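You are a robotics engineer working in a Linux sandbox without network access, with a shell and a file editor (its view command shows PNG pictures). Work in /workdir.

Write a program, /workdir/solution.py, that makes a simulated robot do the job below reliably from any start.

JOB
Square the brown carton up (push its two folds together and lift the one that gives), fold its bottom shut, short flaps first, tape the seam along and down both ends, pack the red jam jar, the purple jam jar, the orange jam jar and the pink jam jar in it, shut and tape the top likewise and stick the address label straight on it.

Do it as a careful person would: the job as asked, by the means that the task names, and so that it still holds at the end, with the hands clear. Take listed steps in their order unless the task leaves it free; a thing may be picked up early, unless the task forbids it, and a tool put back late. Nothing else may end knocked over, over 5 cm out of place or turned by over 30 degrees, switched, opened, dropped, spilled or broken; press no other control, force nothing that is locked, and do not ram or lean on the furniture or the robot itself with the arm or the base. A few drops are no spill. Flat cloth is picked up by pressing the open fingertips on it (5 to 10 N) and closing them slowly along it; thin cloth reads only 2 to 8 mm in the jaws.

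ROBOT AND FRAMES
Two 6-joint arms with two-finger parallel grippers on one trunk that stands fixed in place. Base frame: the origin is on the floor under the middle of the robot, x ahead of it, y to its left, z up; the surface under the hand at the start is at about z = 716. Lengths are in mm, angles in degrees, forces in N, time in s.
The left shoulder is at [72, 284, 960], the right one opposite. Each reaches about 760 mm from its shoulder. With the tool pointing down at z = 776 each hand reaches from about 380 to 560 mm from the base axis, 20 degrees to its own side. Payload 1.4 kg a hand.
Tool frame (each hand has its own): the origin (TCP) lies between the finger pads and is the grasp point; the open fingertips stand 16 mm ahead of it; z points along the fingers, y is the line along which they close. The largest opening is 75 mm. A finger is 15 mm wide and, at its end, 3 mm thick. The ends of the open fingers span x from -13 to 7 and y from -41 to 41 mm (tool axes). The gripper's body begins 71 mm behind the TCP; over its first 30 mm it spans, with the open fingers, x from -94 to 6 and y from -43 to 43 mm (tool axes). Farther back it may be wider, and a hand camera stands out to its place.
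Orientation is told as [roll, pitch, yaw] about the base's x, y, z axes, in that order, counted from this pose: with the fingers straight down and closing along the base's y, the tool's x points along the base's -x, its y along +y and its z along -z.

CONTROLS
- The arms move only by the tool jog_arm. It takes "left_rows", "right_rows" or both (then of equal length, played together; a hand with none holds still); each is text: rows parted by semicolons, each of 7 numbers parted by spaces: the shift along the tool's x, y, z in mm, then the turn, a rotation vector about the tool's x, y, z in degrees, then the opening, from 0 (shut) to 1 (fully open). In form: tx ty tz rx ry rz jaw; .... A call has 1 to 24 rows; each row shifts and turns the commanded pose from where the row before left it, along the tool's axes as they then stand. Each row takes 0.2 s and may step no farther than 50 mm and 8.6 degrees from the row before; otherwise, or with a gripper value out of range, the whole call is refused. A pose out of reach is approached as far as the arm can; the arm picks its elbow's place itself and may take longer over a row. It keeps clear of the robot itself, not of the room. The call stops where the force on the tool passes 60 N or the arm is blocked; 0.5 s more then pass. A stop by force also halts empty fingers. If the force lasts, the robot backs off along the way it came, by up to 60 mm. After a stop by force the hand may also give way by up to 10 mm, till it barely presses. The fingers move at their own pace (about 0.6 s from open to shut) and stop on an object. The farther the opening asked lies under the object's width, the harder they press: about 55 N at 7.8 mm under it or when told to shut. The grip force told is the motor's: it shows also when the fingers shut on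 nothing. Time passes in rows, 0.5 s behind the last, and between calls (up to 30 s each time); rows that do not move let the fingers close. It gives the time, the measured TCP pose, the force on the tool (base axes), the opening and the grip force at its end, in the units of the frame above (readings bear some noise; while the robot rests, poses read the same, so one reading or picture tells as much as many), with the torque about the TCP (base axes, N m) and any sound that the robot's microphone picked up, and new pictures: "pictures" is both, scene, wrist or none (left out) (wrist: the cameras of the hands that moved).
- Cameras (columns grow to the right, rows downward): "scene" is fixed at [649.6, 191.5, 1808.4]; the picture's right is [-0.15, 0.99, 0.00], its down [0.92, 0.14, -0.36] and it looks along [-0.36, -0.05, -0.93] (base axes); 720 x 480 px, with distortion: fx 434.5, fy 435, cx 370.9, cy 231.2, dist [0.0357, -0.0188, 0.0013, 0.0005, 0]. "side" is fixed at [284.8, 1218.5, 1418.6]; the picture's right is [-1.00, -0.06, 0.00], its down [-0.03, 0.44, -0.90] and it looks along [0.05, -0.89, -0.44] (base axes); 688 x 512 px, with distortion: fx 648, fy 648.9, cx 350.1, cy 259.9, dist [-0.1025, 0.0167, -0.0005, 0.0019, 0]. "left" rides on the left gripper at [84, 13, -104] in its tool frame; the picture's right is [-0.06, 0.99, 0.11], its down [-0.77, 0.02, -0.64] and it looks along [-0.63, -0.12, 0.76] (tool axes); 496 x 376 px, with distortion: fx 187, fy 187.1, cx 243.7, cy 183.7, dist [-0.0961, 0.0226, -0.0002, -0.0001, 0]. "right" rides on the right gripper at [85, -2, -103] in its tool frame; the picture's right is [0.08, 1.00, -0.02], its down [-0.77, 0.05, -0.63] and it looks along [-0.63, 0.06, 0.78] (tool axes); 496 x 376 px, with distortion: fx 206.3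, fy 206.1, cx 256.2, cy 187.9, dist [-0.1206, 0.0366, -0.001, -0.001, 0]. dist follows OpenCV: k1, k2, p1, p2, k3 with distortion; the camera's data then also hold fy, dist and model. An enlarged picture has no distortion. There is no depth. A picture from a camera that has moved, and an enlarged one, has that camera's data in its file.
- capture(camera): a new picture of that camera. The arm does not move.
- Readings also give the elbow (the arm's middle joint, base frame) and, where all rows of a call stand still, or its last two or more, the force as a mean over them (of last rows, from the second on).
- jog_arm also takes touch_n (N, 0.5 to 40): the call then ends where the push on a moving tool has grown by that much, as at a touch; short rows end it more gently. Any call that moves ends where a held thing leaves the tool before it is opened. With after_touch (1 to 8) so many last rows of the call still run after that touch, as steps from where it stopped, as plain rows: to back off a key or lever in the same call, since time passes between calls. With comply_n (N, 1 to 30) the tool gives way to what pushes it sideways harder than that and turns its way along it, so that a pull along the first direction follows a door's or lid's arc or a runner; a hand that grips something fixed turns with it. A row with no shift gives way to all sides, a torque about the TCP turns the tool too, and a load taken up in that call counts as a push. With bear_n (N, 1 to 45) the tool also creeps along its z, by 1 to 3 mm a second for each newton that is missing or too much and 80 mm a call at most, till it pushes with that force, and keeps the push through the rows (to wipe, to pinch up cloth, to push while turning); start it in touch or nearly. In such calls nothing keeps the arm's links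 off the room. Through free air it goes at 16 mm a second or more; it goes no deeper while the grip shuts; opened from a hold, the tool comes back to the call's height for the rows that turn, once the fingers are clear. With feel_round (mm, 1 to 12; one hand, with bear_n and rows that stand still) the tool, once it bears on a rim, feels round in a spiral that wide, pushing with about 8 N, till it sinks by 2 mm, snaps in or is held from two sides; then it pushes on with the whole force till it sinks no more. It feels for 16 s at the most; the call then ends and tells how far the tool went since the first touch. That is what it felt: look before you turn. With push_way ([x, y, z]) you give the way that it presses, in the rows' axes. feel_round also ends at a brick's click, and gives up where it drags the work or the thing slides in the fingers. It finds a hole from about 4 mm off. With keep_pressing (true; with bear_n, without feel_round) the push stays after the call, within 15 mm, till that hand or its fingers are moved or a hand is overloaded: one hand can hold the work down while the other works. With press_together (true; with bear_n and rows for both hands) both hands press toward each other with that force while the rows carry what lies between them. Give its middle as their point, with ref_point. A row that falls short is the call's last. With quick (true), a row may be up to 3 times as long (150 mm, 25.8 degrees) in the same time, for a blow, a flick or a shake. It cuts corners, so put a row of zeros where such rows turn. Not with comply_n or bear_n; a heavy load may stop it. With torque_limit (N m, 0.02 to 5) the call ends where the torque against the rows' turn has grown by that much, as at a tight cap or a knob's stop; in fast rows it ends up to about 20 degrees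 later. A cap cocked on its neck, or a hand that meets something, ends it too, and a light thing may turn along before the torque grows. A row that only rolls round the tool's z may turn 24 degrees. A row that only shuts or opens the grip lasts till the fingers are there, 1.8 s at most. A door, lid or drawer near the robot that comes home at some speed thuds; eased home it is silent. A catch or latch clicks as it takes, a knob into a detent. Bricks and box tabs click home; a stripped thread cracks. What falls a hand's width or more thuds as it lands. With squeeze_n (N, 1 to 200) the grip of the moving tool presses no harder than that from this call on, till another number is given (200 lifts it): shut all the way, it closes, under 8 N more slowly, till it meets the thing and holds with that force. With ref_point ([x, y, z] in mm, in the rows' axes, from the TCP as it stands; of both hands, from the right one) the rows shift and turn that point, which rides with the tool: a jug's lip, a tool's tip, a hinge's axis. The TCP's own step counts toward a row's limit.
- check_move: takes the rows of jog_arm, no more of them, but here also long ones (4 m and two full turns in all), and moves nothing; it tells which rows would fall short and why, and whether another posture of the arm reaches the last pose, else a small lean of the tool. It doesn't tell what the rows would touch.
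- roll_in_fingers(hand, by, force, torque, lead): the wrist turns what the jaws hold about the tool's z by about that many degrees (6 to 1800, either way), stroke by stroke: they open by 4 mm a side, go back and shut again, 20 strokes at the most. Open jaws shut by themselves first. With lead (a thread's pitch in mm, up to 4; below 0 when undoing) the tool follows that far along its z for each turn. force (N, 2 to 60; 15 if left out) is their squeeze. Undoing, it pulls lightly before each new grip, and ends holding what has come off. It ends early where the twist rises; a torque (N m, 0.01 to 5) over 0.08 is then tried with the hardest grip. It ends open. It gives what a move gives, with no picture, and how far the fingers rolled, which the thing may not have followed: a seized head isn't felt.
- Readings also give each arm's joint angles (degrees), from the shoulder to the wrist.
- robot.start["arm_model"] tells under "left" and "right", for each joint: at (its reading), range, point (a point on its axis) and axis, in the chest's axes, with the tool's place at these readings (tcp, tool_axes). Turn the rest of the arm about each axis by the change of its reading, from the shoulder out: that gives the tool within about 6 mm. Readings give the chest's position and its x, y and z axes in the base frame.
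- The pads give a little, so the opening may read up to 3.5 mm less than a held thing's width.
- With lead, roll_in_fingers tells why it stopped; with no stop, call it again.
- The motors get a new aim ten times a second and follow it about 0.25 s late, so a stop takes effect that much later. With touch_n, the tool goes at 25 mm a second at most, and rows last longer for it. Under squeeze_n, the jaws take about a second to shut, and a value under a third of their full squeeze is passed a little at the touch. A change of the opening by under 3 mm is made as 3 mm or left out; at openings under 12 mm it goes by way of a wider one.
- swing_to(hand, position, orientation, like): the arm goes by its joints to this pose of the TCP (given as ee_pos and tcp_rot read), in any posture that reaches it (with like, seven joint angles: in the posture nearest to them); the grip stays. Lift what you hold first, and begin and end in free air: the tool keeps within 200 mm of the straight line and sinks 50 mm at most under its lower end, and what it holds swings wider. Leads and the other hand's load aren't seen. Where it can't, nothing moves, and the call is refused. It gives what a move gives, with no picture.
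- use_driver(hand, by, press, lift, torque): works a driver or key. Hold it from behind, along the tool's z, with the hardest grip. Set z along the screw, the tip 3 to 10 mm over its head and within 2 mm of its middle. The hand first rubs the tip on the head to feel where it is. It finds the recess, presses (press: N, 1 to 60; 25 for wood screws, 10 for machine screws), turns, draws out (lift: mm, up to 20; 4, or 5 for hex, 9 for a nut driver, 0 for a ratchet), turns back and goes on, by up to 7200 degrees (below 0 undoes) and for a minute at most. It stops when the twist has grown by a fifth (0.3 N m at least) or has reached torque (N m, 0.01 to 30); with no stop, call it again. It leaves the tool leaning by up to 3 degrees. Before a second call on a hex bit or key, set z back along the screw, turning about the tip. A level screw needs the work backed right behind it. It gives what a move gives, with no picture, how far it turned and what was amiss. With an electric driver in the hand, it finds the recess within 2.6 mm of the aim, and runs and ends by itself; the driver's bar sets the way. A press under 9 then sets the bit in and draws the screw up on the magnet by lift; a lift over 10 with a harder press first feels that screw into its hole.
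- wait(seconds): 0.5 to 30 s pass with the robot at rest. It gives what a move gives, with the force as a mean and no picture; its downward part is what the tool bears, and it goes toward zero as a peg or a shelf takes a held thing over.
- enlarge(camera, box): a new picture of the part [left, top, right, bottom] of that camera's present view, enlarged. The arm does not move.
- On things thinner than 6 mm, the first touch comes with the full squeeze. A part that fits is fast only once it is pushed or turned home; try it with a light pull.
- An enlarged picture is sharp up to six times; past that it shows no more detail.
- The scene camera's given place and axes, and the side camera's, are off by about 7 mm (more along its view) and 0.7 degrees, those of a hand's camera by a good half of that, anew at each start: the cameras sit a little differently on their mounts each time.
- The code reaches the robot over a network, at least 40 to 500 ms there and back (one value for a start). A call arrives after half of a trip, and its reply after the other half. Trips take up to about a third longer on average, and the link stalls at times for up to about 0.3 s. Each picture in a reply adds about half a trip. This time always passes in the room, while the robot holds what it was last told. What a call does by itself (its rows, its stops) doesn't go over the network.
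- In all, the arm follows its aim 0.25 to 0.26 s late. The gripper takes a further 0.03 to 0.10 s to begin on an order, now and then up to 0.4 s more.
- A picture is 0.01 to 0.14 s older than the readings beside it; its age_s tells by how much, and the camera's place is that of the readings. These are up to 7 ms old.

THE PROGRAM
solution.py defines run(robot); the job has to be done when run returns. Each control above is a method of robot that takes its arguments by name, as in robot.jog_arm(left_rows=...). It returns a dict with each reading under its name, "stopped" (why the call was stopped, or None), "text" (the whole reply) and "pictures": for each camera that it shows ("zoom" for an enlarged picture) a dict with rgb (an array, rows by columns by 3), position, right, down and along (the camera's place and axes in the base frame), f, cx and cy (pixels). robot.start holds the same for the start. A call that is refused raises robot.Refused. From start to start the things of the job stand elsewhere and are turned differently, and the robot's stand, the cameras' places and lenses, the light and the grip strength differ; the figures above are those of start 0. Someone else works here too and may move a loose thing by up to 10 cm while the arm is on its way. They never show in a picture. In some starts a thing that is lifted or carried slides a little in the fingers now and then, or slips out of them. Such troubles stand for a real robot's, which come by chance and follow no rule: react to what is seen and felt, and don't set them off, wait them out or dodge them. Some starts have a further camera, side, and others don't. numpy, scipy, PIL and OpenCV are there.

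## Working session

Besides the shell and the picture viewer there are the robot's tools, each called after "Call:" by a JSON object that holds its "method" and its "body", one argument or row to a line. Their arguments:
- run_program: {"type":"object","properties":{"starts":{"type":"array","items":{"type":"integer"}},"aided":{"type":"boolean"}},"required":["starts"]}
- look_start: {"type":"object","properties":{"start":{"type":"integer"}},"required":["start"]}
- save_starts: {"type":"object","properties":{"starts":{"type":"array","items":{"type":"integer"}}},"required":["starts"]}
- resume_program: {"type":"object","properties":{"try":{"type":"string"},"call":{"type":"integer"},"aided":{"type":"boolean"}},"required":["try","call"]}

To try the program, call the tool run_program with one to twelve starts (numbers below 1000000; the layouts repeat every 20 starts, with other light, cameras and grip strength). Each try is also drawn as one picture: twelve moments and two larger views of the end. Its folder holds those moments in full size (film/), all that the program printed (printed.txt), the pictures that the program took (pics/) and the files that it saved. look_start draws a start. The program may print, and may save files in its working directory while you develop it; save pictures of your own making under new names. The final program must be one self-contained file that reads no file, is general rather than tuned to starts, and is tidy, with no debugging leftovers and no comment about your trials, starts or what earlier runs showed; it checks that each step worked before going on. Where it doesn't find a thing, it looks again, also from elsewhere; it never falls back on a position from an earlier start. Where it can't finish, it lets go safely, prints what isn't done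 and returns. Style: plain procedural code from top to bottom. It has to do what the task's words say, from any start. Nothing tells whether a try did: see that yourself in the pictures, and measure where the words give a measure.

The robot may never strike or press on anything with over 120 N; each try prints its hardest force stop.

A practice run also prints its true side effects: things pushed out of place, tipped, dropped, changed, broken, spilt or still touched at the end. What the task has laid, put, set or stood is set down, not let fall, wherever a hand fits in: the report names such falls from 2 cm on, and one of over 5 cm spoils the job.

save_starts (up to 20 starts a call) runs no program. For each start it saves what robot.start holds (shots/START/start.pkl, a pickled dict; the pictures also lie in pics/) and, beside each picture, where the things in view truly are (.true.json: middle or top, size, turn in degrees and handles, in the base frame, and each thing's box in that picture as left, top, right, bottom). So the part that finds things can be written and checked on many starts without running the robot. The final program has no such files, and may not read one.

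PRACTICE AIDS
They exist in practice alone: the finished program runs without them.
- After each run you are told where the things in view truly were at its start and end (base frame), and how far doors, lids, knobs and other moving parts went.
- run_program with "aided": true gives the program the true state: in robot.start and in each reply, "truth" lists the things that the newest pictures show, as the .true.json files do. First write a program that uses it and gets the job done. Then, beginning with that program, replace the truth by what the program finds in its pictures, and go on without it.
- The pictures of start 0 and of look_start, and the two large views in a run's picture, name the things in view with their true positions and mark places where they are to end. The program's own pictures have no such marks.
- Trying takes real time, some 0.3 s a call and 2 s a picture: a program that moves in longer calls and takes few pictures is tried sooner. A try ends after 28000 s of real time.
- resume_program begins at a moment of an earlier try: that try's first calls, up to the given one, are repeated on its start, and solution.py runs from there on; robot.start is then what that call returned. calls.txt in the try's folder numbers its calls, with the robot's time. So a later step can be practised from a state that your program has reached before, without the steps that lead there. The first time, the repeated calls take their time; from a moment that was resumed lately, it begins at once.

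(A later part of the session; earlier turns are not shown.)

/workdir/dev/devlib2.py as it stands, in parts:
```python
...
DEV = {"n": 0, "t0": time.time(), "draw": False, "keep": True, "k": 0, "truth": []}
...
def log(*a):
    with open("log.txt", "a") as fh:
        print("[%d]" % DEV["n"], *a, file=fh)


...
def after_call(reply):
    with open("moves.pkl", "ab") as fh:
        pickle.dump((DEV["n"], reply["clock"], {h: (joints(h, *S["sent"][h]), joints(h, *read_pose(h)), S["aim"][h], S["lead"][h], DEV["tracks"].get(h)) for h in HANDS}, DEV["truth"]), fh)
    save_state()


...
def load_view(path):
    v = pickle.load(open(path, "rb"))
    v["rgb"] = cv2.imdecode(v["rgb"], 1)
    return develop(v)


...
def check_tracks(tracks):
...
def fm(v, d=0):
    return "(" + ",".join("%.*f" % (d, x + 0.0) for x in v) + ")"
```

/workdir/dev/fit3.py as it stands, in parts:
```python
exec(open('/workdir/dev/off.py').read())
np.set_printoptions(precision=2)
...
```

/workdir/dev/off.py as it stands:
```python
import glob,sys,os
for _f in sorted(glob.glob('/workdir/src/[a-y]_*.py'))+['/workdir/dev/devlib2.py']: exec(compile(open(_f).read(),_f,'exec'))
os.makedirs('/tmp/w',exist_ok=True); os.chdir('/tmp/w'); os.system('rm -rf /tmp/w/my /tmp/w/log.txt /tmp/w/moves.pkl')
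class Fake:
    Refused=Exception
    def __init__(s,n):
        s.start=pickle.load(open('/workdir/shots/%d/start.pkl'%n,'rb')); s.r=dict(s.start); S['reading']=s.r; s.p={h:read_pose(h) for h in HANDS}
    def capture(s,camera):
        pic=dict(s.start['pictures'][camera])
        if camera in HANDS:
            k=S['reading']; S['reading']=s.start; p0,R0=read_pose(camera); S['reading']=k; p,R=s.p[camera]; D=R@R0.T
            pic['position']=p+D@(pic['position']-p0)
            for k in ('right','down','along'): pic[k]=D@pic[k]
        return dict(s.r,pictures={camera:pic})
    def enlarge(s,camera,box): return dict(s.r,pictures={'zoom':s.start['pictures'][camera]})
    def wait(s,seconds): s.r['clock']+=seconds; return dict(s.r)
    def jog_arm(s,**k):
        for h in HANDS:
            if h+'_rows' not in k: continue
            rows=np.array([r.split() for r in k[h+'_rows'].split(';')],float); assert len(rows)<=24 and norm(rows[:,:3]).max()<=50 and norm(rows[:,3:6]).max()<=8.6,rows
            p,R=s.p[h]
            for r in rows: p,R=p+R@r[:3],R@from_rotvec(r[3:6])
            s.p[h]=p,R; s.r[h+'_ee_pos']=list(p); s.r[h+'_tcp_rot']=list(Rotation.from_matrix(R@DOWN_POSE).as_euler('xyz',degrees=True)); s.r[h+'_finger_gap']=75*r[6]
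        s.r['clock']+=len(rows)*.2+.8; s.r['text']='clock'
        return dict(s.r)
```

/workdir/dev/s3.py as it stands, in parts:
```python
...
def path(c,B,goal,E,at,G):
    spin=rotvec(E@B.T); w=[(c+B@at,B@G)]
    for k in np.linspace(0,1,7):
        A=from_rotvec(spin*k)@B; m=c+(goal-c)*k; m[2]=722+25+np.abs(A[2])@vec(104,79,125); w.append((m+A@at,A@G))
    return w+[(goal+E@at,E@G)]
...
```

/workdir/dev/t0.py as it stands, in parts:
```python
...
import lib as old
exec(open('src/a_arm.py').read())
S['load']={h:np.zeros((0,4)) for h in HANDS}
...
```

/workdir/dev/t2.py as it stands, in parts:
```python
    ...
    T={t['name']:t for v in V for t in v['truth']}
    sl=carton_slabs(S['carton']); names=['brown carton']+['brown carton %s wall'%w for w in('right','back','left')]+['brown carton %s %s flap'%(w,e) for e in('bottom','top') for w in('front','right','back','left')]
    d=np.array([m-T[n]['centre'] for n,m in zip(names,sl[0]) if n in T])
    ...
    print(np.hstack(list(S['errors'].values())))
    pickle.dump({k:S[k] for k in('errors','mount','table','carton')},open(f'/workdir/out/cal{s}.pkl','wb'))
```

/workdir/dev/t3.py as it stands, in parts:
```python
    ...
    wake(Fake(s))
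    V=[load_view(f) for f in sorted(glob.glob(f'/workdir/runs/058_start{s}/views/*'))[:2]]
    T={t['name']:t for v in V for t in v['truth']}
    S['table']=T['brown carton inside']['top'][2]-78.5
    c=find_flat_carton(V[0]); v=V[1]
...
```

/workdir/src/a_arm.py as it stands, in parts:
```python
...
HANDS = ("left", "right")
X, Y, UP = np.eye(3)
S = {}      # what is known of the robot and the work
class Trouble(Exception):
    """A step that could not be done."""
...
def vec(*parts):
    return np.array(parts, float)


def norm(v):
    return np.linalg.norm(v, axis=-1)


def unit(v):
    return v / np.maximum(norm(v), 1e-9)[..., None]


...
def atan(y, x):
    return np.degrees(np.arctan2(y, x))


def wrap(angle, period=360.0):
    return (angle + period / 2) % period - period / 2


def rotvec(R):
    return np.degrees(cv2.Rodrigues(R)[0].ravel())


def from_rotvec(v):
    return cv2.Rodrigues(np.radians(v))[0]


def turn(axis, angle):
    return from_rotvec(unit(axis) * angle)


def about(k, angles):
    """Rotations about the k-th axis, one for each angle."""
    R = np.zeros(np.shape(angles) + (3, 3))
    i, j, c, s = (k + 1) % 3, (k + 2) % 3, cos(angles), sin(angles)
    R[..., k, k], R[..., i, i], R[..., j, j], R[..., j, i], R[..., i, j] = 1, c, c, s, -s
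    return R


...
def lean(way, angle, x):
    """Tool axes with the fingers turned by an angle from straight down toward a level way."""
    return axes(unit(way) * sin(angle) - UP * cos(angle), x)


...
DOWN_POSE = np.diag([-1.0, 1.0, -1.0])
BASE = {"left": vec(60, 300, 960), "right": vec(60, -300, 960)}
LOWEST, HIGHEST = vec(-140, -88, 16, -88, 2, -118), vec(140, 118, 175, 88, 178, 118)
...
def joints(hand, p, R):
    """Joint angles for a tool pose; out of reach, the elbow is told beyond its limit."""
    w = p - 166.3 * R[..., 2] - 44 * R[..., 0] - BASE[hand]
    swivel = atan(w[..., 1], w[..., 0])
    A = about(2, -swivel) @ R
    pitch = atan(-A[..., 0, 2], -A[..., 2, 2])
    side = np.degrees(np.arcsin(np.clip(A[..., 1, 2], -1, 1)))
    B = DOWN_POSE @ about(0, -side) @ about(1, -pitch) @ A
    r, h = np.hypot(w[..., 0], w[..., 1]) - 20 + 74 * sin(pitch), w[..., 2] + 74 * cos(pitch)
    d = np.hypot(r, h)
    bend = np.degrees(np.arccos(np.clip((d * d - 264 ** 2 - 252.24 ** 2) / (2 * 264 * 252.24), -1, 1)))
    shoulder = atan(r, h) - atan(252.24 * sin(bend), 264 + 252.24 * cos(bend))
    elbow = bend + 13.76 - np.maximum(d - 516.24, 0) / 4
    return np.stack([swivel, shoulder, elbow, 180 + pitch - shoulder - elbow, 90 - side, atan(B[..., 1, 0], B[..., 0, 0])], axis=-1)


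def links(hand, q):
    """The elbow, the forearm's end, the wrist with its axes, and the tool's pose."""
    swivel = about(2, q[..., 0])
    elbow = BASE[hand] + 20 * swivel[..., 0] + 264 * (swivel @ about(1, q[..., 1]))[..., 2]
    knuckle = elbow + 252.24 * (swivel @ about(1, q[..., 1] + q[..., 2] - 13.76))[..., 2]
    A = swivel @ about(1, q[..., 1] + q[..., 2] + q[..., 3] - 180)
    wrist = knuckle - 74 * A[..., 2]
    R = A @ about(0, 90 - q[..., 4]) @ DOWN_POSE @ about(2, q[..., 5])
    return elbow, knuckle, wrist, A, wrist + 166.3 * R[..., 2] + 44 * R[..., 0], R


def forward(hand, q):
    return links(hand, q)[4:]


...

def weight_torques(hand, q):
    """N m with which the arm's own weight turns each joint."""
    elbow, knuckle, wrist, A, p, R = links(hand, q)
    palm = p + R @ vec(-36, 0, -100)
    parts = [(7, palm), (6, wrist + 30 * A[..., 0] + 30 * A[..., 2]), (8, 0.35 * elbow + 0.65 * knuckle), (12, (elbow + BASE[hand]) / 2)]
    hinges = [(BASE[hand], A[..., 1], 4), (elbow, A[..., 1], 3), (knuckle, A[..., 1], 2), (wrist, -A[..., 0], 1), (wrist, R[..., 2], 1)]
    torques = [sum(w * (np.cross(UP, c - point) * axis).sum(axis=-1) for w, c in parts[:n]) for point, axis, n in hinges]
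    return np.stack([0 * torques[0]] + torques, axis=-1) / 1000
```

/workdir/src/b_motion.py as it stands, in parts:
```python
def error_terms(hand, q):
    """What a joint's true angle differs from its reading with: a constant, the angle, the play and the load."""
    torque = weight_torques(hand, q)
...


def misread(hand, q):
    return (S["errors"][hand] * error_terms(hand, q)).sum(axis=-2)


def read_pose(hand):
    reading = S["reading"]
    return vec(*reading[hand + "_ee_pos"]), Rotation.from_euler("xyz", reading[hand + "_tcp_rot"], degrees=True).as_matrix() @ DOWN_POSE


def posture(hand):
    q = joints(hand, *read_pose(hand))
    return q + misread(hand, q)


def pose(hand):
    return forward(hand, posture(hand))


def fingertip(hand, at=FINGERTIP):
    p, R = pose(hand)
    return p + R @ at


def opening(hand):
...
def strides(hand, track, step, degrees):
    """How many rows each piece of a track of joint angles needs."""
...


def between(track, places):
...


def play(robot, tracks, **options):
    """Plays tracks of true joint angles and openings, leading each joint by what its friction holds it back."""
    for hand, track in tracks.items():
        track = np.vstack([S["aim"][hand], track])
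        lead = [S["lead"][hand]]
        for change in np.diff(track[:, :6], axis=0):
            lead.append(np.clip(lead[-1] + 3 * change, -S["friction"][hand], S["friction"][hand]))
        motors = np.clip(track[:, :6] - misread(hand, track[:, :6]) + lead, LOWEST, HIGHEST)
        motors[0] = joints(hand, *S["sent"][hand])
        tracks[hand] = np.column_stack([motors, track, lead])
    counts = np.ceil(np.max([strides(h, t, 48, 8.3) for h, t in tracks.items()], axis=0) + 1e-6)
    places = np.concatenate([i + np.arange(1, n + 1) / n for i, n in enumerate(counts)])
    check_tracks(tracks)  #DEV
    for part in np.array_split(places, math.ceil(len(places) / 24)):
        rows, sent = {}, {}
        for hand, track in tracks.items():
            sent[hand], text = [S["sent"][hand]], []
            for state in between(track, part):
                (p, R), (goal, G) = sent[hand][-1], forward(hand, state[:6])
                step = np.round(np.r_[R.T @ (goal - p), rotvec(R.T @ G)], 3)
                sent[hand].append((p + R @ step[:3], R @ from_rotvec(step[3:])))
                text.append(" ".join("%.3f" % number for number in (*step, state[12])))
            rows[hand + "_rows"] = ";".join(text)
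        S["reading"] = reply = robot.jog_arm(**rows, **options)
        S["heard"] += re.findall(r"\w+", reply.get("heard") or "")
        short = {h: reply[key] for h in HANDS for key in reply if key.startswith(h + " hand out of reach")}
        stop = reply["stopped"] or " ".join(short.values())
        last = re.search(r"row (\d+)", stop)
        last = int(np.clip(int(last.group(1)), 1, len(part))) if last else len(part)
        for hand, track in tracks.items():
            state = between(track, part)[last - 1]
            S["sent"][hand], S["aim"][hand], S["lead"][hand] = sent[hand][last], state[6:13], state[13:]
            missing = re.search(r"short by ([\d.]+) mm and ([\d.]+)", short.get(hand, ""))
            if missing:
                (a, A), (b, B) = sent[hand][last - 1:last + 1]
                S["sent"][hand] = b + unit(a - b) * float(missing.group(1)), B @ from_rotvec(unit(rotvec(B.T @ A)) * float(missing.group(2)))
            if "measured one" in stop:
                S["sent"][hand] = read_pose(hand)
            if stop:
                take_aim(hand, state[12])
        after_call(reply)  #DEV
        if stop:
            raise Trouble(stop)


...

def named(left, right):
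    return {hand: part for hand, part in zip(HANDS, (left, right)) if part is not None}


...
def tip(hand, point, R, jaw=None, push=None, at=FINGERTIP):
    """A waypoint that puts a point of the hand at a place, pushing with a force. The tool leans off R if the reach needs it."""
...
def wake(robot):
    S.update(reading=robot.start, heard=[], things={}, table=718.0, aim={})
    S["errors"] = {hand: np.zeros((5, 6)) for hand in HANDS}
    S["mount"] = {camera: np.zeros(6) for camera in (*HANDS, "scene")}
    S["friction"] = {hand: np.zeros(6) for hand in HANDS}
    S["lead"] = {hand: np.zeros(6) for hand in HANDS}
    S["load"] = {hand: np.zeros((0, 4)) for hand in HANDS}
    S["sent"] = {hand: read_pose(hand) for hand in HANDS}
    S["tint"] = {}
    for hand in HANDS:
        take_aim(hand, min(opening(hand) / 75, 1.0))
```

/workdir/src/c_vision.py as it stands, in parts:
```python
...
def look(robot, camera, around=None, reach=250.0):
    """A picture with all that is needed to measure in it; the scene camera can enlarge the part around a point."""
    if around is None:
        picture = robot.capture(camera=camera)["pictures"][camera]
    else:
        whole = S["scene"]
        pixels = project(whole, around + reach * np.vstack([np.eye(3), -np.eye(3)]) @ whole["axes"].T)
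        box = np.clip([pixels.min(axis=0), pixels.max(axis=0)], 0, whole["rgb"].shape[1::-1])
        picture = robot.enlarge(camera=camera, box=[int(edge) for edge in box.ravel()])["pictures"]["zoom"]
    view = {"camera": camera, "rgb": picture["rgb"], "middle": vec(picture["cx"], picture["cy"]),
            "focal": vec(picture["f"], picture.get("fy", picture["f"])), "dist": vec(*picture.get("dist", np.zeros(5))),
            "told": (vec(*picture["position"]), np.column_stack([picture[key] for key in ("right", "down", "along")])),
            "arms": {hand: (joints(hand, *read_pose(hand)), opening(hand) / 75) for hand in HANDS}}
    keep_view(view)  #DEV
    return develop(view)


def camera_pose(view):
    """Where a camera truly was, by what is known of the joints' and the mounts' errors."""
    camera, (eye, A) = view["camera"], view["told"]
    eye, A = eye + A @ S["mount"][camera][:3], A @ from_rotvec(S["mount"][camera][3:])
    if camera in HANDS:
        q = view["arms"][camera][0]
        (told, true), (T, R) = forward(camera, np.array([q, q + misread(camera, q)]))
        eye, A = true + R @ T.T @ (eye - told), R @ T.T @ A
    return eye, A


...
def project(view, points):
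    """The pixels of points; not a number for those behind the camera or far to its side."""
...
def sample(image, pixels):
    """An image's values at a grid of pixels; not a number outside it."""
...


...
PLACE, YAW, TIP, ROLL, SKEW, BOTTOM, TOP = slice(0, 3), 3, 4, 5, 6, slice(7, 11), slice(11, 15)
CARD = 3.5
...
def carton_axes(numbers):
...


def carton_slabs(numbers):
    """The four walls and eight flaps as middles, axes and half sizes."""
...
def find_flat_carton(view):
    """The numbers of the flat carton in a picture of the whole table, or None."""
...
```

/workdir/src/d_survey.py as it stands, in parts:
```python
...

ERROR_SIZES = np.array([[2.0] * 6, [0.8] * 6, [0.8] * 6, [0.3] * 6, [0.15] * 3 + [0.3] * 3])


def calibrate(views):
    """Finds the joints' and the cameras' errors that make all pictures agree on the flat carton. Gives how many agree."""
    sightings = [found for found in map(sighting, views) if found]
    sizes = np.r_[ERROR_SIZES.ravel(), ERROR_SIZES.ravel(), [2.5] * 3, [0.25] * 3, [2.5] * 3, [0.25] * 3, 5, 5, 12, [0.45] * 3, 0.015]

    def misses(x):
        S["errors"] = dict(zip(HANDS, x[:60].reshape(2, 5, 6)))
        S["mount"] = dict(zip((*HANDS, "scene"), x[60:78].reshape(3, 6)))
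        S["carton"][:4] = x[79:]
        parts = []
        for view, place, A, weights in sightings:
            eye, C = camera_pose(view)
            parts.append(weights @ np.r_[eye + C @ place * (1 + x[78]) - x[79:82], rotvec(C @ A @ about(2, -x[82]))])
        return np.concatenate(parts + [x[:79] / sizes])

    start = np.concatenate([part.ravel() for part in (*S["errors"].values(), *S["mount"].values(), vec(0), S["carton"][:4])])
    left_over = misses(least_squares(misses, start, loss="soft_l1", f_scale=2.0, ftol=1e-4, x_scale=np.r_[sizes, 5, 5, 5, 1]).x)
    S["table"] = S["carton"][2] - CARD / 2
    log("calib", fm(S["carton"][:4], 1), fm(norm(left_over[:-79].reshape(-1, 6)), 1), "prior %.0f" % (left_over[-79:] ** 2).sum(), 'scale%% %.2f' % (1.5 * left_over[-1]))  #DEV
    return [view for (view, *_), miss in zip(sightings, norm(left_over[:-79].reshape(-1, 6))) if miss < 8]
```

```bash
cd /workdir && cat > dev/fit4.py <<'E'
exec(open('/workdir/dev/off.py').read())
names=['brown carton']+['brown carton %s wall'%w for w in('right','back','left')]+['brown carton %s %s flap'%(w,e) for e in('bottom','top') for w in('front','right','back','left')]
if not os.path.exists('/workdir/out/sights.pkl'):
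  A={}
  for s in (8,0,1,2,3,4):
    wake(Fake(s)); q0={h:S['aim'][h][:6] for h in HANDS}; S.update(pickle.load(open(f'/workdir/out/cal{s}.pkl','rb')))
    V=[load_view(f) for f in sorted(glob.glob(f'/workdir/runs/058_start{s}/views/*'))]
    T={t['name']:t for v in V for t in v['truth']}
    tr=least_squares(lambda x:np.ravel([m-T[n]['centre'] for n,m in zip(names,carton_slabs(np.r_[x,S['carton'][4:]])[0]) if n in T]),S['carton'][:4]).x
    G=[g for g in map(sighting,V[6:]) if g]
    for g in G: [g[0].pop(k) for k in('rgb','hues')]
    A[s]=(G,tr,q0)
  pickle.dump(A,open('/workdir/out/sights.pkl','wb'))
A=pickle.load(open('/workdir/out/sights.pkl','rb')); wake(Fake(0))
def go(terms,sz,extra,show=False):
  tot=0;n=0
  for s,(G,tr,q0) in A.items():
    for h in HANDS:
        g=[x for x in G if x[0]['camera']==h]; Q=np.array([x[0]['arms'][h][0] for x in g]); F=error_terms(h,Q)[:,terms]
        p0,R0=forward(h,Q); e=np.array([R.T@(x[0]['told'][0]-p) for x,p,R in zip(g,p0,R0)]); C=np.array([R.T@x[0]['told'][1] for x,R in zip(g,R0)])
        sizes=np.r_[[20]*3,[2.5]*3,[.25]*3,.007,np.array([.5,.5,3,3])*extra+1e-6,np.repeat(sz,6)]
        def res(u):
            x=u*sizes; p,R=forward(h,Q+(x[14:].reshape(-1,6)*F).sum(1)); B=from_rotvec(np.r_[x[10:12],0]); p=(p-BASE[h])@B.T+BASE[h]+x[:3]+about(2,Q[:,0])@np.r_[x[12:14],0]; R=B@R
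            eye=p+np.einsum('nij,nj->ni',R,e+x[3:6]); K=R@C@from_rotvec(x[6:9])
            return np.concatenate([W@np.r_[ey+k@pl*(1+x[9])-tr[:3],rotvec(k@a@about(2,-tr[3]))] for (v,pl,a,W),ey,k in zip(g,eye,K)]+[u])
        r=least_squares(res,0*sizes); x=r.x*sizes; tot+=2*r.cost+np.linalg.slogdet(r.jac.T@r.jac)[1]; n+=6*len(g)
        if show:
            dq=(x[14:].reshape(-1,6)*error_terms(h,q0[h])[terms]).sum(0)
            print(s,h[0],'shift',x[:3],'tcp0',forward(h,q0[h]+dq)[0]+x[:3]-forward(h,q0[h])[0],'mnt',x[3:6],'sc %.1f'%(100*x[9]),x[10:14] if any(extra) else '',x[14:])
  print(terms,sz,extra,'evid %.0f / %d'%(tot,n))
Z=[0]*4
go([0],[2],Z); go([0,3],[2,.3],Z,True); go([0,4],[2,.3],Z); go([0,3,4],[2,.3,.15],Z); go([0,1,2,3],[2,.4,.4,.3],Z); go([0,3],[2,.3],[1,1,0,0]); go([0,3],[2,.3],[0,0,1,1])
E
python3 dev/fit4.py | sed 's/  */ /g'
```

```text
[0] [2] [0, 0, 0, 0] evid 1756 / 1002
8 l shift [-5.8 -3.5 6.8] tcp0 [1.3 4.2 6.1] mnt [-3.3 2.7 0.5] sc 1.0 [-1. -0.6 0.7 -3. -2.4 3. -0. -0. 0. 0.3 0. 0.4]
8 r shift [-9.2 3.6 8.8] tcp0 [-6.8 -5.6 8.9] mnt [ 1.9 6.2 -5.7] sc 1.1 [ 0.5 0.1 0.1 -2.5 3. 2.5 0. 0. 0. 0.1 0. 0.1]
0 l shift [19.4 -1.2 1.2] tcp0 [ 8.6 11.7 1.6] mnt [-3.1 -0.1 -1. ] sc 0.9 [ 0.2 -0.2 0.8 2.9 0.7 0.5 -0. -0. 0. 0.3 0. 0.2]
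0 r shift [12.7 -2.3 1.3] tcp0 [ 1.5 -0.6 1.3] mnt [-0.7 1.5 -1.8] sc 1.0 [ 0.4 -0.5 0.9 1.6 0.6 0.3 -0. -0. 0. 0.2 0. 0.1]
1 l shift [15.9 5. 5.1] tcp0 [ 5.5 -1.2 4.9] mnt [-1.1 5. 1.5] sc 0.6 [-0.1 0.7 -0.1 2.5 0.7 -2.1 0. 0. -0. 0.3 0. 0.3]
1 r shift [7.7 1.5 1.7] tcp0 [-0.8 2.1 3.3] mnt [-3.8 -0.7 1.2] sc 0.3 [ 0.1 -0.6 0.6 1. 0.8 1.9 -0. -0. 0. 0.4 0.1 0.3]
2 l shift [2.3 1.1 5.5] tcp0 [3.6 1.1 3.4] mnt [0.8 0.1 0.5] sc 0.7 [-0.5 -0. 0.5 -1.1 -0.5 0.5 -0. -0. 0. 0.4 -0. 0.1]
2 r shift [-6.9 -2.5 6.9] tcp0 [ 2.3 -5.8 2.7] mnt [-4.6 1.4 -1.9] sc 1.3 [-0.3 -0.4 0.9 -3.1 -1.6 -0.7 -0. -0. 0. -0.1 0.2 0.1]
3 l shift [10.3 3.2 -1.5] tcp0 [2.1 6.4 2.1] mnt [-5.9 1.2 3.5] sc 1.4 [ 0.3 -0.3 0.2 1.4 2.3 0.2 -0. -0. 0. 0.3 0.2 0.2]
3 r shift [ 8.4 -3.3 -1.1] tcp0 [3.6 1. 0.4] mnt [-2.1 5.2 1.2] sc 0.9 [ 0.5 0.1 -0.2 1.4 0.5 2.1 0. 0. -0. 0.1 0. -0.2]
4 l shift [11.3 3.5 -3. ] tcp0 [ 0.4 -6.3 -0.4] mnt [-3.2 -1. -0.3] sc 0.8 [ 0.9 -0.6 0.4 2.1 3. -2.5 0. -0. 0. 0.4 0. 0.3]
4 r shift [-2.7 -0.3 5.8] tcp0 [ 1. -1.2 3.8] mnt [0.8 2. 0.1] sc 0.8 [ 0.4 0. 0.3 -1.3 1.8 2.7 -0. 0. 0. 0.3 0.2 0.2]
[0, 3] [2, 0.3] [0, 0, 0, 0] evid 1680 / 1002
[0, 4] [2, 0.3] [0, 0, 0, 0] evid 1713 / 1002
[0, 3, 4] [2, 0.3, 0.15] [0, 0, 0, 0] evid 1687 / 1002
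[0, 1, 2, 3] [2, 0.4, 0.4, 0.3] [0, 0, 0, 0] evid 1742 / 1002
[0, 3] [2, 0.3] [1, 1, 0, 0] evid 1586 / 1002
[0, 3] [2, 0.3] [0, 0, 1, 1] evid 1685 / 1002
```

```bash
cd /workdir && python3 - <<'E'
s=open('dev/fit4.py').read()
s=s[:s.index('Z=[0]*4')]
s=s.replace("np.repeat(sz,6)]","np.repeat(sz,6)]; k0=len(sizes); sizes=np.r_[sizes,[mis]*15 if mis else []]").replace("def go(terms,sz,extra,show=False)","def go(terms,sz,extra,show=False,mis=0)")
s=s.replace("p,R=forward(h,Q+(x[14:].reshape(-1,6)*F).sum(1));","p,R=fk(h,Q+(x[14:k0].reshape(-1,6)*F).sum(1),x[k0:]);").replace("x[14:]","x[14:k0]")
s+='''
def fk(h,q,m):
    if not len(m): return forward(h,q)
    M=[from_rotvec(v) for v in m.reshape(5,3)]
    R=about(2,q[:,0]); p=BASE[h]+20*R[...,0]
    R=R@M[0]@about(1,q[:,1]); p=p+264*R[...,2]
    R=R@M[1]@about(1,q[:,2]-13.76); p=p+252.24*R[...,2]
    R=R@M[2]@about(1,q[:,3]+13.76-180); p=p-74*R[...,2]
    R=R@M[3]@about(0,90-q[:,4])@DOWN_POSE@M[4]@about(2,q[:,5])
    return p+166.3*R[...,2]+44*R[...,0],R
go([0,3],[2,.3],[2,2,0,0],True);go([0,3],[2,.3],[2,2,0,0],mis=.2);go([0,3,4],[2,.3,.15],[2,2,0,0]);go([0,1,2,3],[2,.3,.3,.3],[2,2,0,0]);go([0,3],[2,.3],[2,2,1,1])
'''
open('dev/fit5.py','w').write(s)
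E
python3 dev/fit5.py | sed 's/  */ /g; s/tcp0 \[[^]]*\]//'
```

```text
8 l shift [-8. -3.3 2.2]  mnt [-4. 3. 0.5] sc 1.2 [-0.3 -0.7 0. 0. ] [-0.9 -0.3 0.7 -3.1 -2.4 3.1 -0. -0. 0. 0.4 0.1 0.2]
8 r shift [-11.2 4.2 3.5]  mnt [ 1.4 5.8 -5.7] sc 1.0 [-0.1 -1. -0. -0. ] [ 0.6 0.5 0.1 -2.5 3.1 2.6 0. 0. 0. 0.1 0.2 0. ]
0 l shift [17.9 -1.3 -1. ]  mnt [-2.7 -0.1 -1.2] sc 0.8 [ 0.1 -0.7 -0. -0. ] [ 0. 0.2 0.7 2.9 0.6 0.4 -0. 0. 0. 0.3 0.1 0.2]
0 r shift [10.2 -1.7 0. ]  mnt [-0.6 1.3 -1.6] sc 0.8 [-0. -0.9 0. 0. ] [ 0.5 0.4 0.7 1.5 0.7 0.4 -0. 0. 0. 0.3 0.1 -0. ]
1 l shift [13.2 4.9 1.3]  mnt [-1.4 4.8 1.1] sc 0.8 [ 0.1 -1. 0. 0. ] [-0.1 1.1 -0.1 2.4 0.6 -2.2 -0. 0. -0. 0.3 0.2 0.2]
1 r shift [ 6.4 2.2 -0.8]  mnt [-3.8 -0.5 0.6] sc 0.3 [-0.1 -0.7 -0. -0. ] [0.1 0. 0.5 1. 0.8 2. 0. 0. 0. 0.4 0.2 0.2]
2 l shift [0.2 0.9 2.4]  mnt [ 0.8 0.6 -0.3] sc 0.8 [-0. -0.8 -0. -0. ] [-0.5 0.5 0.4 -1.1 -0.5 0.5 0. 0. 0. 0.4 0.1 0. ]
2 r shift [-9.4 -1.1 6.9]  mnt [-4. 1.7 -1.5] sc 1.2 [-0.5 -0.3 -0. -0. ] [-0.4 -0.1 0.6 -3.1 -1.7 -0.6 -0. -0. 0. -0.1 0.2 0.2]
3 l shift [ 9.3 2.9 -3. ]  mnt [-5.9 1.2 3.3] sc 1.3 [ 0. -0.4 0. -0. ] [ 0.3 -0.2 0.1 1.4 2.3 0.1 -0. -0. 0. 0.3 0.2 0.2]
3 r shift [ 6.6 -2.2 -1.7]  mnt [-2.1 5. 1.3] sc 0.8 [-0.2 -0.5 -0. -0. ] [ 0.5 0.4 -0.2 1.4 0.5 2. -0. 0. -0. 0.1 0.1 -0.2]
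4 l shift [10.1 3.4 -4.1]  mnt [-3.1 -1. -0.3] sc 0.7 [ 0.1 -0.5 -0. 0. ] [ 0.8 -0.4 0.4 2.1 3. -2.6 0. -0. 0. 0.4 0.1 0.2]
4 r shift [-5.3 1.3 2.1]  mnt [ 0.8 1.6 -0.4] sc 0.6 [-0.1 -1.1 -0. -0. ] [ 0.4 0.4 0.3 -1.3 1.9 2.7 0. 0. 0. 0.3 0.3 0.1]
[0, 3] [2, 0.3] [2, 2, 0, 0] evid 1598 / 1002
[0, 3] [2, 0.3] [2, 2, 0, 0] evid 1644 / 1002
[0, 3, 4] [2, 0.3, 0.15] [2, 2, 0, 0] evid 1604 / 1002
[0, 1, 2, 3] [2, 0.3, 0.3, 0.3] [2, 2, 0, 0] evid 1634 / 1002
[0, 3] [2, 0.3] [2, 2, 1, 1] evid 1611 / 1002
```

```bash
cd /workdir && cat > dev/fr.py <<'E'
exec(open('/workdir/dev/off.py').read())
np.set_printoptions(precision=2)
def loads(f):
    with open(f,'rb') as fh:
        while True:
            try: yield pickle.load(fh)
            except EOFError: return
wake(Fake(0))
for s in (8,0,1,2,3,4):
    M=list(loads(f'/workdir/runs/058_start{s}/moves.pkl'))
    for h in HANDS:
        E,D,T=[],[],[]
        for n,t,d,_ in M:
            sent,read,aim,lead,tr=d[h]
            if tr is None: continue
            E.append(sent-read); D.append(tr[-1]-tr[-4]); T.append(weight_torques(h,read))
        E,D,T=map(np.array,(E,D,T)); o=[]
        for j in range(6):
            k=abs(D[:,j])>1.5; A=np.c_[np.ones(k.sum()),np.sign(D[k,j])]; c=np.linalg.lstsq(A,E[k,j],rcond=None)[0]; o.append((*c,(A@c-E[k,j]).std()))
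        print(s,h[0],*np.array(o).T)
        if s==8 and h=='left': keep=np.c_[D[:,1],E[:,1],T[:,1],D[:,2],E[:,2],T[:,2],D[:,3],E[:,3],T[:,3]]
print(keep)
E
python3 dev/fr.py | sed 's/  */ /g'
```

```text
8 l [-0.02 0.31 -0.38 0.11 0.07 0.01] [0.1 0.39 0.35 0.25 0.23 0.13] [0.29 0.53 0.6 0.51 0.18 0.1 ]
8 r [ 0.08 -0.05 0.22 -0.14 0.17 -0.13] [0.17 0.31 0.03 0.3 0.34 0.24] [0.29 0.23 0.54 0.91 0.35 0.2 ]
0 l [-0.02 0.16 -0.49 0.14 0.18 -0.17] [ 0.02 0.1 0.1 0.24 -0.05 0.39] [0.49 0.55 0.66 0.44 0.48 0.41]
0 r [-0.1 -0.13 0.02 0.02 -0.04 0.13] [ 0.1 0.08 0.31 0.41 0.16 -0.25] [0.25 0.33 0.51 0.7 0.18 0.16]
1 l [-0.06 -0.07 0.1 -0.02 -0.17 0.12] [ 0.3 0.2 0.06 -0.07 0.31 0.14] [0.39 0.25 0.34 0.48 0.36 0.18]
1 r [ 0.01 0.22 -0.18 0.13 -0.02 -0.02] [0.08 0.19 0.12 0.1 0.19 0.19] [0.19 0.32 0.16 0.23 0.27 0.18]
2 l [-0.21 0.08 0.16 -0.1 -0.15 -0.26] [0.16 0.27 0.36 0.25 0.42 0.06] [0.32 0.26 0.33 0.22 0.31 0.31]
2 r [-0.19 0.04 0.16 -0.28 -0.23 -0.43] [ 0.29 0.01 0.12 0.34 -0.01 0.35] [0.46 0.23 0.27 0.43 0.47 0.48]
3 l [-0.11 0.19 -0.19 0.16 0.01 0.12] [0.05 0.2 0.19 0.06 0.23 0.06] [0.14 0.23 0.29 0.34 0.13 0.25]
3 r [-0.12 0.17 -0.06 -0.01 -0.08 -0.03] [0.12 0.35 0.16 0.23 0.21 0.22] [0.14 0.12 0.25 0.34 0.13 0.22]
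4 l [ 0.08 0.03 -0.02 0.03 -0. -0.11] [0.23 0.17 0.24 0.32 0.22 0.14] [0.3 0.37 0.68 0.33 0.32 0.17]
4 r [ 0.01 0.05 -0.03 -0.19 0.01 -0.06] [ 0.05 0.36 0.31 -0.08 0.16 0.34] [0.28 0.36 0.39 0.4 0.26 0.39]
[[ -1.48 0.17 5.61 -1.99 -0.75 5.1 -2.72 -0.12 0.63]
 [ 6.51 -0.05 7.8 -0.86 0.01 4.8 1.19 0.03 0.22]
 [ 6.51 0.59 9.56 -0.86 -0.27 3.94 1.19 -0.09 -0.19]
 [ -7.76 0.05 3.98 7.21 0.08 4.98 -7.06 -0.56 0.72]
 [ 3.01 0.33 4.93 -3.66 -0.14 4.42 10.34 0.39 0.08]
 [ 1.58 0.53 5.19 5.11 0.04 3.73 -26.72 -0.47 0.93]
 [ -4.34 0.79 1.13 -20.25 -1.7 2.48 28.36 1.08 1.23]
 [ 0.32 0.31 3.32 16.04 -0.3 4.39 -2.9 0.21 0.07]
 [ 9.99 1.05 9.21 -17.5 -1.83 4.85 3.34 0.58 0.4 ]
 [ -0.22 0.16 9.27 4.3 0.01 4.9 -2.07 0.07 0.31]
 [ -1.18 -0.1 6.53 11.14 0.31 2.98 -19.31 -0.68 1.05]
 [ -4.91 -0.31 1.72 -13.14 0.51 2.61 16.78 -0.1 1.04]
 [ 7.27 1.74 9.08 -0.7 -2.8 4.9 -0.02 1.12 0.88]
 [ 3.45 0.86 4.52 11.91 -0.34 2.58 1.85 -0.64 1.11]
 [ -6.46 -0.86 4.83 -12.66 -0.23 5.66 18.27 0.87 1.07]
 [ 4.58 0.56 5.39 -11.82 -0.98 3.57 -12.45 0.59 -0.19]]
```

```bash
cd /workdir && python3 - <<'E'
import re
s=open('src/a_arm.py').read()
s=s.replace('''    w = p - 166.3 * R[..., 2] - 44 * R[..., 0] - BASE[hand]
    swivel = atan(w[..., 1], w[..., 0])
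    A = about(2, -swivel) @ R
''','''    origin, tilt = S["base"][hand]
    w = (p - 166.3 * R[..., 2] - 44 * R[..., 0] - origin) @ tilt
    swivel = atan(w[..., 1], w[..., 0])
    A = about(2, -swivel) @ tilt.T @ R
''').replace('''    swivel = about(2, q[..., 0])
    elbow = BASE[hand] + 20''','''    origin, tilt = S["base"][hand]
    swivel = tilt @ about(2, q[..., 0])
    elbow = origin + 20''')
s=s[:s.index('def weight_torques')]+'''def misread(hand, q):
    """By how much the joints' true angles differ from the motors': an offset, and the play that the arm's weight takes up."""
    _, knuckle, wrist, A, p, R = links(hand, q)
    palm = p + R @ vec(-36, 0, -100)
    levers = [(np.cross(UP, palm - hinge) * axis).sum(axis=-1) for hinge, axis in ((knuckle, A[..., 1]), (wrist, -A[..., 0]), (wrist, R[..., 2]))]
    return S["offsets"][hand] + 0.25 * np.tanh(np.stack(levers, axis=-1) / vec(10, 12, 6)) @ np.eye(6)[3:]


def rectified(hand, p, R):
    """A pose told by the robot, moved along with the arm's true base."""
    origin, tilt = S["base"][hand]
    return origin + tilt @ (p - BASE[hand]), tilt @ R


def motor_angles(hand):
    R = Rotation.from_euler("xyz", S["reading"][hand + "_tcp_rot"], degrees=True).as_matrix() @ DOWN_POSE
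    return joints(hand, *rectified(hand, vec(*S["reading"][hand + "_ee_pos"]), R))


def posture(hand):
    q = motor_angles(hand)
    return q + misread(hand, q)
'''
open('src/a_arm.py','w').write(s)
s=open('src/b_motion.py').read()
s='\n\n'+s[s.index('def pose(hand)'):]
old=s[s.index('def play('):s.index('def named(')]
new='''def play(robot, tracks, **options):
    """Plays tracks of true joint angles and openings, leading each joint by what its friction holds it back."""
    for hand, track in tracks.items():
        track, lead = np.vstack([S["aim"][hand], track]), [S["lead"][hand]]
        for change in np.diff(track[:, :6], axis=0):
            lead.append(np.clip(lead[-1] + 3 * change, -S["friction"][hand], S["friction"][hand]))
        motors = np.clip(track[:, :6] - misread(hand, track[:, :6]) + lead, LOWEST, HIGHEST)
        tracks[hand] = np.column_stack([np.vstack([S["sent"][hand], motors[1:]]), track, lead])
    counts = np.ceil(np.max([strides(hand, track, 48, 8.3) for hand, track in tracks.items()], axis=0) + 1e-6)
    places = np.concatenate([i + np.arange(1, n + 1) / n for i, n in enumerate(counts)])
    check_tracks(tracks)  #DEV
    for part in np.array_split(places, math.ceil(len(places) / 24)):
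        send(robot, {hand: between(track, part) for hand, track in tracks.items()}, options)


def send(robot, tracks, options):
    """Makes one call, and keeps count of where the motors were sent."""
    rows = {}
    for hand, track in tracks.items():
        p, R = forward(hand, np.vstack([S["sent"][hand], track[:, :6]]))
        steps = [(*(p[i + 1] - p[i]) @ R[i], *rotvec(R[i].T @ R[i + 1]), jaw) for i, jaw in enumerate(track[:, 12])]
        rows[hand + "_rows"] = ";".join(" ".join("%.4f" % number for number in step) for step in steps)
    S["reading"] = reply = robot.jog_arm(**rows, **options)
    S["heard"] += re.findall(r"\\w+", reply.get("heard") or "")
    short = {hand: reply[key] for hand in HANDS for key in reply if key.startswith(hand + " hand out of reach")}
    stop = reply["stopped"] or " ".join(short.values())
    for hand, track in tracks.items():
        row = re.search(r"row (\\d+)", stop)
        track = track[:max(int(row.group(1)), 1)] if row else track
        (a, b), (A, B) = forward(hand, np.vstack([S["sent"][hand], track[:, :6]])[-2:])
        S["sent"][hand], S["aim"][hand], S["lead"][hand] = np.split(track[-1], [6, 13])
        missing = re.search(r"short by ([\\d.]+) mm and ([\\d.]+)", short.get(hand, ""))
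        if missing:
            length, angle = map(float, missing.groups())
            S["sent"][hand] = joints(hand, b + unit(a - b) * length, B @ turn(rotvec(B.T @ A), angle))
        if "measured one" in stop:
            S["sent"][hand] = motor_angles(hand)
        if stop:
            take_aim(hand, track[-1, 12])
    after_call(reply)  #DEV
    if stop:
        raise Trouble(stop)


def take_aim(hand, jaw):
    """Goes on from where the motors were last sent."""
    q = S["sent"][hand] - S["lead"][hand]
    S["aim"][hand] = np.r_[q + misread(hand, q), jaw]


'''
s=s.replace(old,new)
s=s.replace('''    S["errors"] = {hand: np.zeros((5, 6)) for hand in HANDS}
''','''    S["base"] = {hand: (BASE[hand], np.eye(3)) for hand in HANDS}
    S["offsets"] = {hand: np.zeros(6) for hand in HANDS}
''').replace("{hand: read_pose(hand) for hand in HANDS}","{hand: motor_angles(hand) for hand in HANDS}")
open('src/b_motion.py','w').write(s)
s=open('src/c_vision.py').read()
s=s.replace("joints(hand, *read_pose(hand))","motor_angles(hand)").replace('''        eye, A = true + R''','''        eye, A = rectified(camera, eye, A)
        eye, A = true + R''')
open('src/c_vision.py','w').write(s)
s=open('src/d_survey.py').read()
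s=s[:s.index('ERROR_SIZES')]+'''def calibrate(views):
    """Finds the arms' and the cameras' errors that make all pictures agree on the flat carton. Gives the pictures that do."""
    sightings = [found for found in map(sighting, views) if found]
    # For each arm: the joints' offsets, the base's shift and tilt, the camera's shift and turn. Then the scene camera's, and a scale.
    usual = np.r_[np.tile(np.r_[0, 0.25, 0.3, np.zeros(7), -0.7, np.zeros(6)], 2), np.zeros(6), 1.008]
    spread = np.r_[np.tile(np.repeat([0.5, 2.2, 20, 0.3, 3, 0.25], [3, 3, 3, 2, 3, 3]), 2), 4, 4, 10, 0.45, 0.45, 0.45, 0.01]

    def misses(x):
        parts = [(x[4:] - usual) / spread]
        S["carton"][:4], S["mount"]["scene"] = x[:4], x[38:44]
        for hand, arm in zip(HANDS, x[4:38].reshape(2, -1)):
            S["offsets"][hand], S["mount"][hand] = arm[:6], arm[11:]
            S["base"][hand] = BASE[hand] + arm[6:9], from_rotvec(vec(*arm[9:11], 0))
            ahead = BASE[hand] + vec(280, 0, -100)
            parts.append((forward(hand, joints(hand, *rectified(hand, ahead, DOWN_POSE)) + arm[:6])[0] - ahead) / 4)
        for view, place, A, weights in sightings:
            eye, C = camera_pose(view)
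            parts.append(weights @ np.r_[eye + C @ place * x[44] - x[:3], rotvec(C @ A @ about(2, -x[3]))])
        return np.concatenate(parts)

    solved = least_squares(misses, np.r_[S["carton"][:4], usual], loss="soft_l1", f_scale=2.0, ftol=1e-4, x_scale=np.r_[5, 5, 5, 1, spread])
    left_over = norm(misses(solved.x)[len(usual) + 6:].reshape(-1, 6))
    S["table"] = S["carton"][2] - CARD / 2
    log("calib", fm(S["carton"][:4], 1), fm(left_over), "scale %.3f" % solved.x[44], *[fm(a, 1) for a in solved.x[4:38].reshape(2, -1)])  #DEV
    return [view for (view, *_), miss in zip(sightings, left_over) if miss < 8]
'''
open('src/d_survey.py','w').write(s)
s=open('dev/devlib2.py').read()
s=s.replace('joints(h, *S["sent"][h]), joints(h, *read_pose(h))','S["sent"][h], motor_angles(h)')
s+='''

PARTS = ['brown carton'] + ['brown carton %s wall' % w for w in ('right', 'back', 'left')] + ['brown carton %s %s flap' % (w, e) for e in ('bottom', 'top') for w in ('front', 'right', 'back', 'left')]


def true_carton(T=None, guess=None):
    """Carton numbers from the truth (missing flaps keep the guess)."""
    T = {t["name"]: t for t in (DEV["truth"] if T is None else T)}
    x = np.array(S["carton"] if guess is None else guess, float)
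    for i, n in enumerate(PARTS):
        if n in T and "now" in T[n]:
            if i > 3: x[3 + i] = T[n]["now"]
            else: x[SKEW] = 180 - T[n]["now"] if i == 2 else T[n]["now"]
    k = [i for i, n in enumerate(PARTS) if n in T]
    if len(k) < 4: return x * np.nan
    x[:6] = least_squares(lambda y: (carton_slabs(np.r_[y, x[6:]])[0][k] - [T[PARTS[i]]["centre"] for i in k]).ravel().tolist() + [y[5] * .05], x[:6]).x
    return x
'''
open('dev/devlib2.py','w').write(s)
s=open('dev/off.py').read()
s=s.replace("class Fake:",'''def read_pose(h): return vec(*S['reading'][h+'_ee_pos']),Rotation.from_euler('xyz',S['reading'][h+'_tcp_rot'],degrees=True).as_matrix()@DOWN_POSE
def loads(f):
    with open(f,'rb') as fh:
        while True:
            try: yield pickle.load(fh)
            except EOFError: return
class Fake:''')
open('dev/off.py','w').write(s)
E
cat > dev/t2.py <<'E'
exec(open('/workdir/dev/off.py').read())
for s in map(int,sys.argv[1:]):
  res=[]
  for sub in (0,1,2):
    wake(Fake(s)); t=time.time()
    V=[load_view(f) for f in sorted(glob.glob(f'/workdir/runs/058_start{s}/views/*'))]
    S['carton']=find_flat_carton(V[0])
    W=[V[1]]+[v for i,v in enumerate(V[6:]) if sub==0 or i//2%2==sub-1]
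    for k in range(2): good=calibrate(W)
    tr=true_carton([t for v in V for t in v['truth']])
    if sub==0:
        print(s,len(good),'/',len(W),'err',(S['carton']-tr)[:4],'%.0fs'%(time.time()-t),end=' ')
        pickle.dump({k:S[k] for k in('offsets','base','mount','table','carton')},open(f'/workdir/out/cal{s}.pkl','wb'))
        Q={h:np.array([joints(h,*tip(h,vec(x,y*sg,z),lean(vec(1,-sg*w,0),an,-X))[:2]) for x in(350,480) for y in(0,150) for z in(730,900) for an,w in((30,3),(55,0))]) for h,sg in zip(HANDS,(1,-1))}
    res.append([(forward(h,Q[h]+misread(h,Q[h]))[0]-S['carton'][:3])@carton_axes(S['carton']) for h in HANDS])
  print('half-half rms',np.sqrt(((np.array(res[1])-res[2])**2).mean(1)).ravel())
E
python3 dev/t2.py 8 0 1 & python3 dev/t2.py 2 3 4; wait
```

```text
8 29 / 29 err [ 0.8  1.  -4.9  0.2] 11s half-half rms [1.  0.4 1.4 0.7 2.9 1.4]
0 29 / 29 err [-1.3  2.2 -3.1 -0. ] 12s half-half rms [1.2 2.9 1.2 1.4 0.8 1.4]
1 29 / 29 err [-1.8 -1.2 -3.6  0. ] 12s half-half rms [1.1 4.  1.8 1.2 0.5 2.1]
2 29 / 29 err [-1.4  0.2 -4.   0.3] 9s half-half rms [1.2 2.  0.5 0.6 1.1 0.7]
3 28 / 29 err [-2.4  0.9 -1.6 -0.2] 13s half-half rms [0.8 1.3 0.7 0.3 0.7 0.3]
4 29 / 29 err [ 1.6  0.1 -3.3 -0.1] 12s half-half rms [1.7 1.9 3.4 1.3 0.4 0.3]
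```

```bash
cd /workdir && sed -i 's/+ arm\[:6\])\[0\] - ahead) \/ 4/+ arm[:6])[0] - ahead - 3 * UP) \/ 4/' src/d_survey.py && cat > dev/t4.py <<'E'
exec(open('/workdir/dev/off.py').read())
ims=[]
for s in (1,4,8):
    wake(Fake(s)); S.update(pickle.load(open(f'/workdir/out/cal{s}.pkl','rb')))
    V=[load_view(f) for f in sorted(glob.glob(f'/workdir/runs/058_start{s}/views/*'))]
    T={t['name']:t for v in V for t in v['truth']}
    g=T['red tape gun']; x,y=np.meshgrid(np.arange(-170,180,.55),np.arange(80,-90,-.55))
    P=vec(*g['centre'][:2],S['table'])+np.stack([x,y,np.interp(x,[-30,-20],[38,50])],-1)@turn(UP,g['yaw']).T
    a=np.nan_to_num(sample(V[2]['rgb'],project(V[2],P))).astype(np.uint8); a[::4,np.abs(wrap(x[0],50))<.28]=255; a[np.abs(wrap(y[:,0],50))<.28,::4]=255
    g=T['jar tray']; x,y=np.meshgrid(np.linspace(-130,130,a.shape[1]),np.linspace(95,-95,465))
    P=vec(*g['centre'][:2],S['table'])+np.stack([x,y,0*x+50],-1)@turn(UP,g['yaw']).T
    ims.append(np.vstack([a,np.nan_to_num(sample(V[3]['rgb'],project(V[3],P))).astype(np.uint8)]))
Image.fromarray(np.hstack(ims)).save('/workdir/out/a.png')
E
python3 dev/t4.py
```

```text
(no output)
```

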